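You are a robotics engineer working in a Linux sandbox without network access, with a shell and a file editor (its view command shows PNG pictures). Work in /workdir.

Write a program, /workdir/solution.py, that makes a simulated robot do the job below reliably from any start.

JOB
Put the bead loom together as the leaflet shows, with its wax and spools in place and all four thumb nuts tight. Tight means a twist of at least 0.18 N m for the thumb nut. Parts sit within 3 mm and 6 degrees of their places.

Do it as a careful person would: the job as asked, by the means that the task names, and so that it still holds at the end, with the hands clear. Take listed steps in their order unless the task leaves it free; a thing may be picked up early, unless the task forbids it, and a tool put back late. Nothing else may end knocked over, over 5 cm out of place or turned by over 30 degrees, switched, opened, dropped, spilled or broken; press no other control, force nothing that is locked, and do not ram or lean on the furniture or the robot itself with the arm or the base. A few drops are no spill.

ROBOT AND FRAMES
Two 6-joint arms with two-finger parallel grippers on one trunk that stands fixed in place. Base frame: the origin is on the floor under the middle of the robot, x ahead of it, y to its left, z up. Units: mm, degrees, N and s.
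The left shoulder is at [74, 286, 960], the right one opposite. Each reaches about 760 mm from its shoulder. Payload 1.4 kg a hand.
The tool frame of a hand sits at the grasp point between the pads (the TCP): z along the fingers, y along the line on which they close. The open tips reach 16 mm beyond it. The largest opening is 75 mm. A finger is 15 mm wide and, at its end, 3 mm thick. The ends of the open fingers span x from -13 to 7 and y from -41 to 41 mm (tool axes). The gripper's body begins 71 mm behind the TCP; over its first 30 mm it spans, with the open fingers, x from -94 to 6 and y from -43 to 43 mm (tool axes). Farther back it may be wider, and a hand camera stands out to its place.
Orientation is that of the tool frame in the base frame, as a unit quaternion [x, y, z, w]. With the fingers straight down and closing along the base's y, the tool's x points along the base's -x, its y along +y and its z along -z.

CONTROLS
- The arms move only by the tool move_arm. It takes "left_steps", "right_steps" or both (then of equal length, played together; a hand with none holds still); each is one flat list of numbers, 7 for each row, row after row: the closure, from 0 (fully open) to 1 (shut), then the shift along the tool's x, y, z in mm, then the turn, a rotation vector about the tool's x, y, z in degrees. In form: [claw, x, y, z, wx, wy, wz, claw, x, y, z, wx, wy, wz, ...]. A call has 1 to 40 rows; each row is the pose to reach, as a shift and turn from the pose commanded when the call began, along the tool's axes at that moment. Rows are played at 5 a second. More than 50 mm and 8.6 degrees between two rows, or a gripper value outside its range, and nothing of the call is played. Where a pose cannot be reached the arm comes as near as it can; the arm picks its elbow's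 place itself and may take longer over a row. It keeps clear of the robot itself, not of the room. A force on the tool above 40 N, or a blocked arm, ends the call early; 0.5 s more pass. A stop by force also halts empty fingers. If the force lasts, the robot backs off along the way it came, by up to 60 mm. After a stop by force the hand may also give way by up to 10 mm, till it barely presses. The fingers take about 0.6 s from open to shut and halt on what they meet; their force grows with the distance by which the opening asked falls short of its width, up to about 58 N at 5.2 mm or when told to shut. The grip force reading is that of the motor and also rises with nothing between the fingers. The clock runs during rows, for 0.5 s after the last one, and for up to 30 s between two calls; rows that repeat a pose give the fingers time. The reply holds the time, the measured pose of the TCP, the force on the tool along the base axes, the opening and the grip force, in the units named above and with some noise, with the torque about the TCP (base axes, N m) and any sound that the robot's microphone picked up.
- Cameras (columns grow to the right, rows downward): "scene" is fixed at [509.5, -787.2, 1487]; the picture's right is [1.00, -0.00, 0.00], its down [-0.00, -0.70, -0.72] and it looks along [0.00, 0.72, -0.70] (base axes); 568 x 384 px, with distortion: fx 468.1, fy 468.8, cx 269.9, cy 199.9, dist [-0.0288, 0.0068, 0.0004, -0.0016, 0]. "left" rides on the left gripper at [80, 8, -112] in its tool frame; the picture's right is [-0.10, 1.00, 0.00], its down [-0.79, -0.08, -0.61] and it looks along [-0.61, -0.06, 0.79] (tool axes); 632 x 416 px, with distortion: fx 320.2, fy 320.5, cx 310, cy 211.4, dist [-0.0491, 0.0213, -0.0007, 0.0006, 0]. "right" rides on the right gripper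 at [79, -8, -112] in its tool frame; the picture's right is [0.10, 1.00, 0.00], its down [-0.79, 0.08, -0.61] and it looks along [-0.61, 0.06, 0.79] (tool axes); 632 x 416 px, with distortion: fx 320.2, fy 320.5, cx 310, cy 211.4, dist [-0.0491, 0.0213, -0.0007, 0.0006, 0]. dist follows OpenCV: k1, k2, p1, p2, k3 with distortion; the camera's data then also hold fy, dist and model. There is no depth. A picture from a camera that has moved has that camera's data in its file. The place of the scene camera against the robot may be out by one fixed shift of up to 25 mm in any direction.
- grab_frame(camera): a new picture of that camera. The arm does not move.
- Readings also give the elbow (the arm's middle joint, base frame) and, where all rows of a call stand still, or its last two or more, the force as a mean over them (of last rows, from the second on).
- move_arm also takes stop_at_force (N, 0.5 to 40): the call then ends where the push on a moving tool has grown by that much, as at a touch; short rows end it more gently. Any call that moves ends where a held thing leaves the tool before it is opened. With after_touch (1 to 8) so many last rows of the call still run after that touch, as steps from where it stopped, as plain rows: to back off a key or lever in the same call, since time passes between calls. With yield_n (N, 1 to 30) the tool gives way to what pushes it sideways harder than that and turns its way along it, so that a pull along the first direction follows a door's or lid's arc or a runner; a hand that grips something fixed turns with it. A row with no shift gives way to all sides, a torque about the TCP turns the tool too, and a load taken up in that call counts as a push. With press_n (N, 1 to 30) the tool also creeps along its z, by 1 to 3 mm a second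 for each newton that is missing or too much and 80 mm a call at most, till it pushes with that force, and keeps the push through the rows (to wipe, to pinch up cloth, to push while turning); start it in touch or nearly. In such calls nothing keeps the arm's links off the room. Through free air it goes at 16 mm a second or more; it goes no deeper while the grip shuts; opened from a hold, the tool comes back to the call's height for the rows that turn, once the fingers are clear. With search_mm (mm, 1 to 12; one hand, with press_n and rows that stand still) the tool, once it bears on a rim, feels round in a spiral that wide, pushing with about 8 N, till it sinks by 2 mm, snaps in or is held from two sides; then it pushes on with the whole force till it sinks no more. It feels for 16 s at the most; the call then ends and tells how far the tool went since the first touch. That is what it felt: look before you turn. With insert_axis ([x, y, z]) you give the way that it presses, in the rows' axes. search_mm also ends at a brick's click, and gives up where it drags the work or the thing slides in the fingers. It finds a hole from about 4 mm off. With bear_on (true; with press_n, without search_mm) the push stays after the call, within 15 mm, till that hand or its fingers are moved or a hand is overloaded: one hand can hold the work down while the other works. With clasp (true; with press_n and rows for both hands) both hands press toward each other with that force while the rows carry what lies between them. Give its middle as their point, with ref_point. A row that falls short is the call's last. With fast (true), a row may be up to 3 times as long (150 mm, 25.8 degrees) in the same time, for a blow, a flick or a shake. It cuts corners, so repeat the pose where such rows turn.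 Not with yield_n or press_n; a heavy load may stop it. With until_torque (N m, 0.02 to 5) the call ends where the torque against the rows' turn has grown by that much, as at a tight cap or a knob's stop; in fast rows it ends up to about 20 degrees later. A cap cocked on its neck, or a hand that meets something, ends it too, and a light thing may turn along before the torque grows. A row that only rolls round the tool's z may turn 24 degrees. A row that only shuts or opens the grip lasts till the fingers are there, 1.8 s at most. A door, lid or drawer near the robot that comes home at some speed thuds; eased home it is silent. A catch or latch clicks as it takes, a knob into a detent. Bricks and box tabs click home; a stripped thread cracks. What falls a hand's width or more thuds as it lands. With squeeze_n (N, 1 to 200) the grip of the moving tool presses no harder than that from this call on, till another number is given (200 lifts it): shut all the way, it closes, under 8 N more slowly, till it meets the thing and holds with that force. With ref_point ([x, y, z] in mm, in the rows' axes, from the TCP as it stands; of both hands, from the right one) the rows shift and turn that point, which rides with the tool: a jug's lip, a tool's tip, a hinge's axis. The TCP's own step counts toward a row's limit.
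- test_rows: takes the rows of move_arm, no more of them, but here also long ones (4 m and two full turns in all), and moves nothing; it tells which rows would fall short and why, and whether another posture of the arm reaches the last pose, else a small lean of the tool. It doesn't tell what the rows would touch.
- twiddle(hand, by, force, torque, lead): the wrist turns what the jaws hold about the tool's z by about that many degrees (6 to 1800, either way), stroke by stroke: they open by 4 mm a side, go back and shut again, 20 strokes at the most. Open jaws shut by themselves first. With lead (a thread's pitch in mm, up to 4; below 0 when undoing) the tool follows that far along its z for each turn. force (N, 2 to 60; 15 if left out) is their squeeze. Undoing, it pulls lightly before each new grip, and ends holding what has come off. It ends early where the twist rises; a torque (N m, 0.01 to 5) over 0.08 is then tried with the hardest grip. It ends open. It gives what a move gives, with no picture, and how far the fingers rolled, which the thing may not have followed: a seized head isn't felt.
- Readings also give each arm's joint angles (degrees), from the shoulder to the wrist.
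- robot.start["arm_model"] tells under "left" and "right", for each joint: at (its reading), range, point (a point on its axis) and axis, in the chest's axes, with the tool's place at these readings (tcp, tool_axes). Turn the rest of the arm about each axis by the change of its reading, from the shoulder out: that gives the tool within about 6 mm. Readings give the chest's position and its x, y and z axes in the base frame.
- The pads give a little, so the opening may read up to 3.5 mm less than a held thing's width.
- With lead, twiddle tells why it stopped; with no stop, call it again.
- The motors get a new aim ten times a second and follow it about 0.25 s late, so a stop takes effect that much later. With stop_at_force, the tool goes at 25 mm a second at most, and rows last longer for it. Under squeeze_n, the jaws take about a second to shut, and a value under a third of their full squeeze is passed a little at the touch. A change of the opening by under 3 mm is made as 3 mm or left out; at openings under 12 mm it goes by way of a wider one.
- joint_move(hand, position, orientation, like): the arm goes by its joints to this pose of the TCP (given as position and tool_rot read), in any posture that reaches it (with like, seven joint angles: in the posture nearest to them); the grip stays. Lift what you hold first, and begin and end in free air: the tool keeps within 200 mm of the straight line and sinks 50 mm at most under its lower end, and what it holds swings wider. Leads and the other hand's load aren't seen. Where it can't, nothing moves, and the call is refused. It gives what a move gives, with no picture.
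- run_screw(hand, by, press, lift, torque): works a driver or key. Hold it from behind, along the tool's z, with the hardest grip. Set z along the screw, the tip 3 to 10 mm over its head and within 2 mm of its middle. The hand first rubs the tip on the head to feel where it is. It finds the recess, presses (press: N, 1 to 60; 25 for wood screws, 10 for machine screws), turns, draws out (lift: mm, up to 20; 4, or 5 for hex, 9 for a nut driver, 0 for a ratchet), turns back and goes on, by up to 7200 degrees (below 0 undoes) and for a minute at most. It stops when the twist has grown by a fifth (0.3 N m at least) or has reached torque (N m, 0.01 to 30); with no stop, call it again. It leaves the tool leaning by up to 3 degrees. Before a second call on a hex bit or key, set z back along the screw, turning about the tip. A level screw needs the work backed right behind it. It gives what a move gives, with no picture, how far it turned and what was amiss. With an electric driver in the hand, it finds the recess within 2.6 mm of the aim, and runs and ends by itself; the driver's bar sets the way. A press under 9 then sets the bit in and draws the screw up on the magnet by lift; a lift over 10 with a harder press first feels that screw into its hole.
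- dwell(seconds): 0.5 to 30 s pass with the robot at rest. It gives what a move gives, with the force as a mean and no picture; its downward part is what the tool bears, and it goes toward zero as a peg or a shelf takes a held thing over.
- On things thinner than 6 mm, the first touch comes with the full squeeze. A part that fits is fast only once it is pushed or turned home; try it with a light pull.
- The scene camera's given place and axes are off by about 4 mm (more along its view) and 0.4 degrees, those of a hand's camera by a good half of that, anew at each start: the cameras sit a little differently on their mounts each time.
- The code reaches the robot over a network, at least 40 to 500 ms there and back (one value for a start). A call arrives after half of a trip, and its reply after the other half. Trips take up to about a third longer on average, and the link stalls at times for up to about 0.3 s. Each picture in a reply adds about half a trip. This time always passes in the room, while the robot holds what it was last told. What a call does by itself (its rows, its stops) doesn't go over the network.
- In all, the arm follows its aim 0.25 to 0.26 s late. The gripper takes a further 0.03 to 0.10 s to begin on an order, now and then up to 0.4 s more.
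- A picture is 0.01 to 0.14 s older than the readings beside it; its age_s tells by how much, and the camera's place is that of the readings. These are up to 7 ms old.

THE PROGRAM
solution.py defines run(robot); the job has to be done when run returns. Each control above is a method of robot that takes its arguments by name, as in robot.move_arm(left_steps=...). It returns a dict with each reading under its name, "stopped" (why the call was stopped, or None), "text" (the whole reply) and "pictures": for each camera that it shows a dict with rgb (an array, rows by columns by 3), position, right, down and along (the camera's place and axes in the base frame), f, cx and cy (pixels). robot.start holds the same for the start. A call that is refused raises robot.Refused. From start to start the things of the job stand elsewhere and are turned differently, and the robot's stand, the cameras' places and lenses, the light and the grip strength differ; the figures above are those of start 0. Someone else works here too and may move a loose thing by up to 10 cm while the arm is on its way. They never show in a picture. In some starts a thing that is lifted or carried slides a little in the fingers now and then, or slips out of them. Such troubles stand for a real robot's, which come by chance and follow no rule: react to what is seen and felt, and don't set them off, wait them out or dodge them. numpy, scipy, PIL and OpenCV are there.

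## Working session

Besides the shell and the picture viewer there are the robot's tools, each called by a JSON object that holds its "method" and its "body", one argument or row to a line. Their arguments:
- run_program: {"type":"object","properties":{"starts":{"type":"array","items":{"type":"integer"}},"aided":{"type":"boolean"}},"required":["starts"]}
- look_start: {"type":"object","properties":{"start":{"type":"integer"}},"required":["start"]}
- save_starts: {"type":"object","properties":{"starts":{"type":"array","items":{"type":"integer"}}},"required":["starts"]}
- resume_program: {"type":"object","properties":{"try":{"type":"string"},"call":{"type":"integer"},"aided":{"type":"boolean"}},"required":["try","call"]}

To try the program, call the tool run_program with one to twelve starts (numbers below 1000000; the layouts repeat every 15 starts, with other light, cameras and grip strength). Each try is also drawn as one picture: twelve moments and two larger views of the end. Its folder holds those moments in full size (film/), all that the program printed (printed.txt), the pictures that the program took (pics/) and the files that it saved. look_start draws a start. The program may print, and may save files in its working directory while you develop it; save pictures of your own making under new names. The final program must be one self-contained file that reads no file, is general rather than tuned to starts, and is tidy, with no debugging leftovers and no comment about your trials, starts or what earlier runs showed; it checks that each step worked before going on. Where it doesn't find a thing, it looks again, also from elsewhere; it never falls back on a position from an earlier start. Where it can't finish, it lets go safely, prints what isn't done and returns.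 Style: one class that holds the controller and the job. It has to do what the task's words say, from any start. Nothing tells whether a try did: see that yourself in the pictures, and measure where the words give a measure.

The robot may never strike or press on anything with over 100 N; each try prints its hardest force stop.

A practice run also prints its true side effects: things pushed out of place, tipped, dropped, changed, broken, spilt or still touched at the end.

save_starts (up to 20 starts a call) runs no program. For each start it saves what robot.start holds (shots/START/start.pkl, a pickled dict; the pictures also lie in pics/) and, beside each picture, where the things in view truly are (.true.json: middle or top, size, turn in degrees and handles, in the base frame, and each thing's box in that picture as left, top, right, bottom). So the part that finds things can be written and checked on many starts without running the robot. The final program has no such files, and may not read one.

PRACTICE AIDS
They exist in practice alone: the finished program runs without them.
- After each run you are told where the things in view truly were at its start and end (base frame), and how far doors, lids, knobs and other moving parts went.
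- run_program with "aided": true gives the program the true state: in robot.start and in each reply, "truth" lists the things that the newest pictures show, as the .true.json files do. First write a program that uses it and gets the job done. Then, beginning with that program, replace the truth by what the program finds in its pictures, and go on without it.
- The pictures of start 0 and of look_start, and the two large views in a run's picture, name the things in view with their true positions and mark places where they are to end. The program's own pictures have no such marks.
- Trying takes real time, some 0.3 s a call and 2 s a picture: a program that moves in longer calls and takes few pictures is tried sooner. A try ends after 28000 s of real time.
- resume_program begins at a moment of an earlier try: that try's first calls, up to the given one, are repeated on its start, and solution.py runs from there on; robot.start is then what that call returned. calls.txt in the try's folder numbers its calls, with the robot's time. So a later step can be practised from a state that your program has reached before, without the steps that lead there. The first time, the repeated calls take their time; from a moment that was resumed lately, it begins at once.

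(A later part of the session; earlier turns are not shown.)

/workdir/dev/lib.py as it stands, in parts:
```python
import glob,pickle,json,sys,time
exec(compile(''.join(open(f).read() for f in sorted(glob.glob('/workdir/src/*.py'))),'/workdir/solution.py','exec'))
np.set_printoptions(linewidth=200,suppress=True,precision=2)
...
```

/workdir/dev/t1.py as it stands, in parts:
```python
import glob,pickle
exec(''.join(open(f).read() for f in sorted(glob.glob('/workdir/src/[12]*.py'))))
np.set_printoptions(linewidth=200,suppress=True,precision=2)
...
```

```bash
cd /workdir && rm -rf /tmp/src_bak_c11 && cp -r src /tmp/src_bak_c11 && cat > dev/lint.py <<'E'
import ast,glob,sys,re,collections
src=''.join(open(f).read() for f in sorted(glob.glob('/workdir/src/*.py'))); t=ast.parse(src)
loads=collections.Counter(n.id for n in ast.walk(t) if isinstance(n,ast.Name) and isinstance(n.ctx,ast.Load))
attrs=collections.Counter(n.attr for n in ast.walk(t) if isinstance(n,ast.Attribute) and isinstance(n.ctx,ast.Load))
top=set()
for n in t.body:
    if isinstance(n,ast.FunctionDef): top.add(n.name)
    if isinstance(n,ast.Assign): top|={x.id for y in n.targets for x in ast.walk(y) if isinstance(x,ast.Name)}
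print('unused top',[x for x in top if not loads[x]])
nodoc=[]
for f in ast.walk(t):
    if isinstance(f,ast.FunctionDef):
        if f.name not in top and not loads[f.name] and not attrs[f.name]: print('unused',f.name)
        L={n.id for n in ast.walk(f) if isinstance(n,ast.Name) and isinstance(n.ctx,ast.Load)}
        S={n.id for n in ast.walk(f) if isinstance(n,ast.Name) and isinstance(n.ctx,ast.Store)}|{a.arg for a in f.args.args}
        if S-L-{'_'}: print('unused local',f.name,S-L-{'_'})
        if S&top: print('shadows',f.name,S&top)
        if not ast.get_docstring(f) and (f.name in top or f.col_offset==4 and f.args.args and f.args.args[0].arg=='self'): nodoc.append(f.name)
        for a,d in zip(f.args.args[::-1],f.args.defaults[::-1]):
            i=[x.arg for x in f.args.args if x.arg!='self'].index(a.arg)
            calls=[c for c in ast.walk(t) if isinstance(c,ast.Call) and getattr(c.func,'id',getattr(c.func,'attr',None))==f.name]
            if not any(len(c.args)>i or any(isinstance(x,ast.Starred) for x in c.args) or any(k.arg==a.arg for k in c.keywords) for c in calls): print('never given',f.name,a.arg)
    if isinstance(f,ast.Call) and getattr(f.func,'id','') in('Record','changed'):
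        for k in f.keywords:
            if k.arg and not attrs[k.arg]: print('unused field',k.arg)
print('no docstring',nodoc)
def bare(d):
    t=ast.parse(''.join(open(f).read() for f in sorted(glob.glob(d+'/*.py'))))
    for f in ast.walk(t):
        if isinstance(f,(ast.FunctionDef,ast.ClassDef,ast.Module)) and ast.get_docstring(f): f.body=f.body[1:]
    return {f.name:ast.dump(f) for f in ast.walk(t) if isinstance(f,ast.FunctionDef)}
if len(sys.argv)>1:
    a,b=bare('/workdir/src'),bare(sys.argv[1]); print('changed',[k for k in a if a[k]!=b.get(k)])
print('long',sum(len(l)>120 for l in src.split('\n')),'of',src.count('\n'))
E
python3 dev/lint.py
cat > dev/fold.py <<'E'
import glob,io,tokenize
def fold(l):
    ind=len(l)-len(l.lstrip()); toks=[]
    try:
        for t in tokenize.generate_tokens(io.StringIO(l.lstrip()).readline): toks.append(t)
    except Exception: pass
    st=[];c=[]
    for i,t in enumerate(toks):
        col=t.start[1]+ind
        if t.string in('(','[','{'): st.append(col+1)
        elif t.string in(')',']','}'):
            if not st: return None
            st.pop()
        elif st and t.string==',' and not (toks[i-2].string in('for','lambda') or toks[i-1].string==':' or toks[i-1].string=='...' or (toks[i-4].string=='for' and toks[i-2].string==',')): c.append((len(st),1,col+1,st[-1]))
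        elif st and t.string=='for': c.append((len(st),0,col,st[-1]))
        elif st and t.string=='if': c.append((len(st),.5,col,st[-1]))
    c=[x for x in c if x[2]<=120 and x[3]+len(l[x[2]:].lstrip())<=120]
    if not c: return None
    d,k,col,al=min(c,key=lambda x:(x[0],x[1],-x[2]))
    if d>2 or col<70 or al>60: return None
    return l[:col].rstrip()+'\n'+' '*al+l[col:].lstrip()
for f in sorted(glob.glob('/workdir/src/*.py')):
    L=open(f).read().split('\n')
    for i,l in enumerate(L):
        if len(l)>120:
            n=fold(l)
            if n: L[i]=n
    open(f,'w').write('\n'.join(L))
E
python3 dev/fold.py; python3 dev/lint.py /tmp/src_bak_c11 | tail -2; diff -r /tmp/src_bak_c11 src | grep '^>' | cut -c3-
```

```text
unused top []
never given wrap period
never given blend turn_step
unused local build_shapes {'points'}
shadows hides {'skin'}
never given hides skin
shadows strokes_for {'run'}
unused __init__
unused field rgb
no docstring ['changed', 'other_hand', 'unit', 'pose', 'shift', 'turn', 'untwist', 'inverse', 'standing', 'heading', 'wrap', 'box_corners', 'box_edges', 'read_picture', 'unmasked', 'in_sight', 'own_colour', 'camera_pose', 'loosen', 'cells', 'part_points', 'vacant', 'free_seats', 'run', '__init__', 'grip', 'held', 'park', 'make_way_for', 'glance', 'departure', 'build']
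long 91 of 2216
changed []
long 55 of 2252
    for centre, mass, carried_by in ((carry(tool, [-43.0, 0.0, -130.0]), 1.2, 6), (points[..., 3, :], 0.8, 3),
                                     (points[..., 2, :], 1.2, 2)):
    model.inside = np.vstack([outline(-margin, top - 1), outline(-margin, bottom + 1)[::2],
                              outline(-0.6 * width, top)[::2]])
    lie = grounded(turn(Z, spin) @ turn(Y if model.round else X, fall) @ shift(-np.mean(model.body[2:]) * Z),
                   model.corners)
    return changed(model, **moved(model, lie), corners=corners, body=box.body, round=model.round and fall == 180,
                   inside=carry(lie, model.inside),
    shapes = dict(bed=bed, leaflet=leaflet, rest=rest, side=side, comb=comb, roller=roller, spool=spool, wax=wax,
                  nut=nut)
        across, down = (cv2.Sobel(cv2.GaussianBlur(view.image, (0, 0), 0.8), -1, *order) / 8
                        for order in ((1, 0), (0, 1)))
            square, askew = (np.linalg.norm(a * across + b * down, axis=2)
                             for a, b in ((cosine, sine), (-sine, cosine)))
            view.edges[reach].append(cv2.GaussianBlur(cv2.dilate(strength / (strength + 0.04), disc), (0, 0),
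                                                      reach / 2))
            offset[0] += lengthwise_search(view, placed @ twist(offset), points, normals, offset[0],
                                           np.sqrt(spread[0, 0]))
    world = Record(arms={hand: read_arm(start, hand) for hand in HANDS}, parts=[], fitted=[], read={}, opening={},
                   tints={},
        hulls = [carry(inverse(camera_pose(world, view.camera)) @ where(world, part), hull)
                 for hull in part.model.hulls]
        hulls = [carry(back @ where(world, part), hull) for part in world.parts if part.seen
                 for hull in part.model.hulls]
            hulls += [carry(at, box_corners([-215, y, 0], [215, 200, min((y + 8) * slope, 270)]))
                      for y in range(-4, 150, 4)]
    return np.array([np.maximum(cv2.dilate(heights, disc) + 0.7 * margin, TABLE + 1)
                     for disc, margin in zip(discs, MARGINS)])
    return {"wax": (32.0, 20.0, 11.0, {0: 0}), "spool": (27.0, 39.3, 20.0, {0: 0}),
            "nut": (27.0, NUT_HEIGHT, 11.0, {0: 0}),
    for flip, lean, offset, depth in product(flips, leans, offsets, (usual, usual - 5)
                                             if model.kind == "roller" else [usual]):
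            ways += [(turn(Z, sign * angle), min(width + 18 + 0.8 * angle, FULL_OPENING), angle / 8)
                     for angle in (15, 30, 42, 52)]
        efforts = effort(world, hand, maps, at @ swung @ grips.poses, hand_points(opening),
                         25) + cost + 4 * alike[..., 2, 1] ** 2
            free = room(maps_without, (shift(6 * Z) @ at @ swung).reshape(-1, 4, 4),
                        part_points(model)).reshape(efforts.shape)
    return Record(costs=np.array(costs)[best, each] + grips.costs, tools=np.array(tools)[best, each],
                  openings=np.array(openings)[best])
    return Record(cost=costs[side, grip], urgency=put.costs[grip], hand=HANDS[side], part=part, parent=parent,
                  place=place,
        relay.cost += 4 + min((downs[hand].costs + grips_for(model).costs + move.puts[hand].costs).min()
                              for hand in HANDS)
    points, core = (carry(foot, skin([inset - length, inset - width, inset], [length - inset, width - inset, top], 7))
                    for inset in (3, min(width, 9)))
            costs = np.array([effort(world, hand, maps, way[:, None] @ tools, hand_points(SHUT), 20).max(axis=0)
                              for hand in HANDS])
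    puts = [{hand: putting(world, hand, SHAPES[kind], bed @ seat, clear, ENTRY[kind] + 8) for hand in HANDS}
            for seat in free]
            takes, walled = ({hand: taking(world, hand, part.model, at, maps, later) for hand in HANDS}
                             for maps in (now, later))
        takes = {hand: taking(world, hand, model, at @ turn(Z, part.model.spin - model.spin), maps, without)
                 for hand in HANDS}
        moves += [pick(tipped(SHAPES[part.kind], part.model.fall, spin))
                  for spin in range(15, 180, 15) if SHAPES[part.kind].round]
    moves = [Record(cost=cost, hand=hand, part=part, parent=None, place=place, put=tool, width=width)
             for cost, place in zip(costs, places)]
    slack = np.minimum(joints_for(world.arms[giver], places @ held)[1],
                       joints_for(world.arms[taker], places[:, None] @ tools[chosen])[1].max(axis=1))
        count = 8 * max(np.linalg.norm(ways[:, :3], axis=1).max() / step,
                        np.linalg.norm(ways[:, 3:], axis=1).max() / turn_step)
        corners = [corner for corner, before in zip(corners, [None] + corners)
                   if before is None or np.abs(corner - before).max() > 1e-6]
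        corners = route(world, hand, height_maps(world, extra=past), points, self.aims[hand],
                        reading_for(world, hand, goal))
        if np.abs(slid).max() > 5 and np.isinf(effort(world, move.hand, height_maps(world), tool,
                                                      hand_points(move.width + 7), 20)):
                self.slide(move.hand, self.above(move.hand, where(self.world, move.hand),
                                                 entry + 20 - self.departure(aim)[1]), 6.0)
            resisted = resisted + 1 if self.stroke(hand, nut, plan.tools, 200.0
                                                   if overdue else NUT_SQUEEZE, last) else 0
```

```bash
cd /workdir && rm dev/fold.py; awk 'length($0)>120 {print substr(FILENAME,5,2) ":" FNR ":" $0}' src/*.py
```

```text
20:58:    """The model of a part that has fallen over and spun round by these angles; its lie is the upright model's pose in it."""
20:101:                [([*at, top], Z, radius) for at, top, radius in posts] + [((RING_TOP - 0.8) * Z, Z, r) for r in (17.1, 19.4)])
20:124:                   circles=[(i * x * X, X, r) for i in both for x, r in ((39, 13), (40, 12), (63.7, 11), (70.3, 11), (72, 9.3))])
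20:132:                circles=[(z * Z, Z, r) for z, r in ((0, 3.4), (0, 6.9), (7.4, 13.4), (15.3, 13.5), (16.2, 12.6), (16.2, 3.1))])
20:298:        level, disc = view.image.mean(axis=2) + 25, cv2.getStructuringElement(cv2.MORPH_ELLIPSE, (2 * (reach // 2) + 1,) * 2)
30:37:        table=ramp(np.abs(warm + 0.03), 0.22, 0.14) * ramp(np.abs(green), 0.07, 0.04) * ramp(bright, -1.3, -1.0) * (1 - glare),
30:75:        best = samples[np.argsort(0.004 * (samples ** 2).sum(axis=1) - score(placed @ twist(samples @ scale.T), number))[:16]]
30:98:    return shifts[np.argmax(edge_fit(view, placed @ shift(shifts[:, None] * X), points, normals, 2) - 0.004 * shares ** 2)]
40:25:                   mean=np.r_[ARM_ERRORS, ARM_ERRORS, np.zeros(len(spread) - 2 * len(ARM_ERRORS))], cov=np.diag(spread ** 2))
40:34:                                      base=np.eye(4), known=False, seen=False, fit=None, misses=0, dropped=False, turned=0.0))
40:129:    """From now on the part sits on the bed; unless it is a nut that has yet to be turned, it counts as a piece of it."""
40:138:    """Updates the belief by a match that may be off by the bias, unless it surprises by more than the limit; tells whether it did."""
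40:224:        absorb(world, relative, Record(pose=placed, curvature=change.T @ change / len(change) / 2.0 ** 2, slope=np.zeros(6)))
40:231:    edges = [(visible_edges(view, model, at, solids, 7.0), at) for part, (model, at) in zip(parts, solids) if part.parent not in HANDS]
40:259:        doubt, part.fit = trials[np.argmax([fit.support * min(fit.count / usual, 1) ** 0.5 - 0.012 * doubt for doubt, fit in trials])]
40:337:        models = [world.bed.model if kind == "bed" else SHAPES[kind] for kind in group if kind in kinds or kind != "roller"]
50:16:    """Points on the floor between which no wall can stand: round the table, the platform and the hands' first places."""
50:90:    """How much farther than the robot demands the hand stays from the platform, and its camera from the arm's column."""
50:147:        costs.append((lean / 35) ** 2 + offsets[offset] + usual - depth + 4 * (model is SHAPES["side"] and not hole_in_sight))
50:154:    """By how many degrees the tool can turn a fallen round part back up, before its camera or its back meets the table."""
50:180:    """The ways to meet a part, as (turn, opening, cost): squarely, or askew so that the closing fingers set it straight."""
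50:241:            "nut": [standing(i * STUD_X, j * STUD_Y, 0, sides_top + COMB_HEIGHT + NUT_TRAVEL) for i in both for j in both]}[kind]
50:324:            crowding = np.array([20, 9, 6, 3, 1, 0])[room(maps, way, points)].max() if room(maps, way, core).all() else np.inf
50:339:    """The next move for a loose part of this kind, a dropped one first: to a seat, or to a better spot if no grip serves at both ends."""
50:382:    """The move that picks up a fallen part. If there is no room for that, it is dragged, or a round one is gripped anyhow."""
50:403:    """The move that sets a held part on a free spot; a round one that had fallen is turned up as far as the hand can."""
50:419:    """The move with which the other hand takes a fallen part by its top, while the giver holds it in the air at the move's place."""
50:426:    places = pose(Rotation.random(12000, random_state=0).as_matrix(), draws.uniform([300, -150, 880], [520, 150, 1100], (12000, 3)))
50:433:                + effort(world, giver, maps, places @ held @ shift(-back / 2 * Z), loaded, 0)[:, None] for back in (0, RUN_UP))
50:454:    return np.linalg.norm((at - place)[:2, 3]), (at - place)[2, 3], angle if model.kind == "roller" else max(angle, tilt(placed))
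55:11:    back, mask = inverse(camera_pose(world, view.camera)), cv2.morphologyEx(view.colours["print"], cv2.MORPH_OPEN, np.ones((61, 61)))
55:16:    return changed(view, edges={}, blocked=view.blocked | (cv2.dilate(mask, cv2.getStructuringElement(cv2.MORPH_ELLIPSE, (5, 5))) > 0))
55:20:    """Heading by heading, the poses in which a part would lie on the table or on other things, near pixels of its colour."""
55:21:    camera, heights, steps = camera_pose(world, view.camera), np.maximum(relief(world), TABLE), np.arange(-400, 400, 3.5)
55:23:    seen, rows, columns = sightings(view, carry(inverse(camera) @ shift(np.outer(TABLE + np.arange(10, 90, 12), Z)), spots))
55:24:    spots = spots[(seen & (own_colour(view, model)[rows, columns] > 0.5)).any(axis=0) & (heights[cells(spots)] < TABLE + 95)]
55:35:    """The few resting poses at which the colours fit, and at which the part accounts best for edges that no known part does."""
55:45:                poses, scores = np.vstack([poses, some]), np.append(scores, edge_fit(novel, back @ some, points, normals, 3))
55:53:    """Where a dropped part may be, as (model, parent, place, leeway): on a seat, stuck on its way there, or lying about."""
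55:64:    """How badly (0 to 1) the picture agrees with a comb bar, which shows a steel coil from above and only wood from below."""
55:70:    return wood(0, COMB_HEIGHT + 2.3) if facing > -0.2 else 1 - min(wood(y, 0) for y in (-3, 0, 3)) if facing < -0.7 else 0.0
55:74:    """The guess that a hand's view bears out best, if any; it is sure if the view shows the part well and nearly whole."""
60:68:            points = np.vstack([points, carry(inverse(where(world, hand)) @ where(world, load), part_points(load.model))])
60:98:        """Takes the tool straight down to a true pose among the parts; where friction holds it off, it comes down anew."""
60:113:        """A pose in free air, swivelled outwards from straight ahead as far as walls allow; it leans more if the wrist needs that."""
60:115:        tools = standing(*world.arms[hand].base[:2], yaws, height)[:, None] @ shift(radius * X) @ pointing(0, lean + np.arange(0, 30, 2.0))
60:136:        kinds = {*kinds, *(part.kind for part in world.parts if part.known and part.parent is None and part.fit and part.misses)}
60:172:        """Looks at a point, which shows beside the fingers in the picture; the hand leans more or keeps farther off if it has to."""
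60:177:        tools = tools[(slack_at(world, hand, tools) > 6) & (room(height_maps(world), tools, hand_points(SHUT)) == len(MARGINS))]
60:192:                broadside = wrap(2 * (bearing(world.arms[hand], point) + 90 - heading(find.middle))) / 2 if length > 30 else roll
60:204:        lost = [where(world, part)[:2, 3] for part in world.parts if part.kind == kind and not part.known and part.misses]
60:206:        spots = [spot for spot in spots if np.count_nonzero(np.abs(GROUND[world.bare][:, :2] - spot).max(axis=1) < 90) > 12]
60:211:            for hand in sorted(empty, key=lambda hand: np.linalg.norm(world.arms[hand].base[:2] - spot))[:2 if number < 5 else 1]:
60:320:        """Carries the part over its place and lowers it all the way; where it stands on a rim, tries again a little aside."""
60:528:            self.carry_out(plan_pick(world, fallen[0]) if fallen else (kind == "side" and plan_clearing(world)) or plan_move(world, kind))
```

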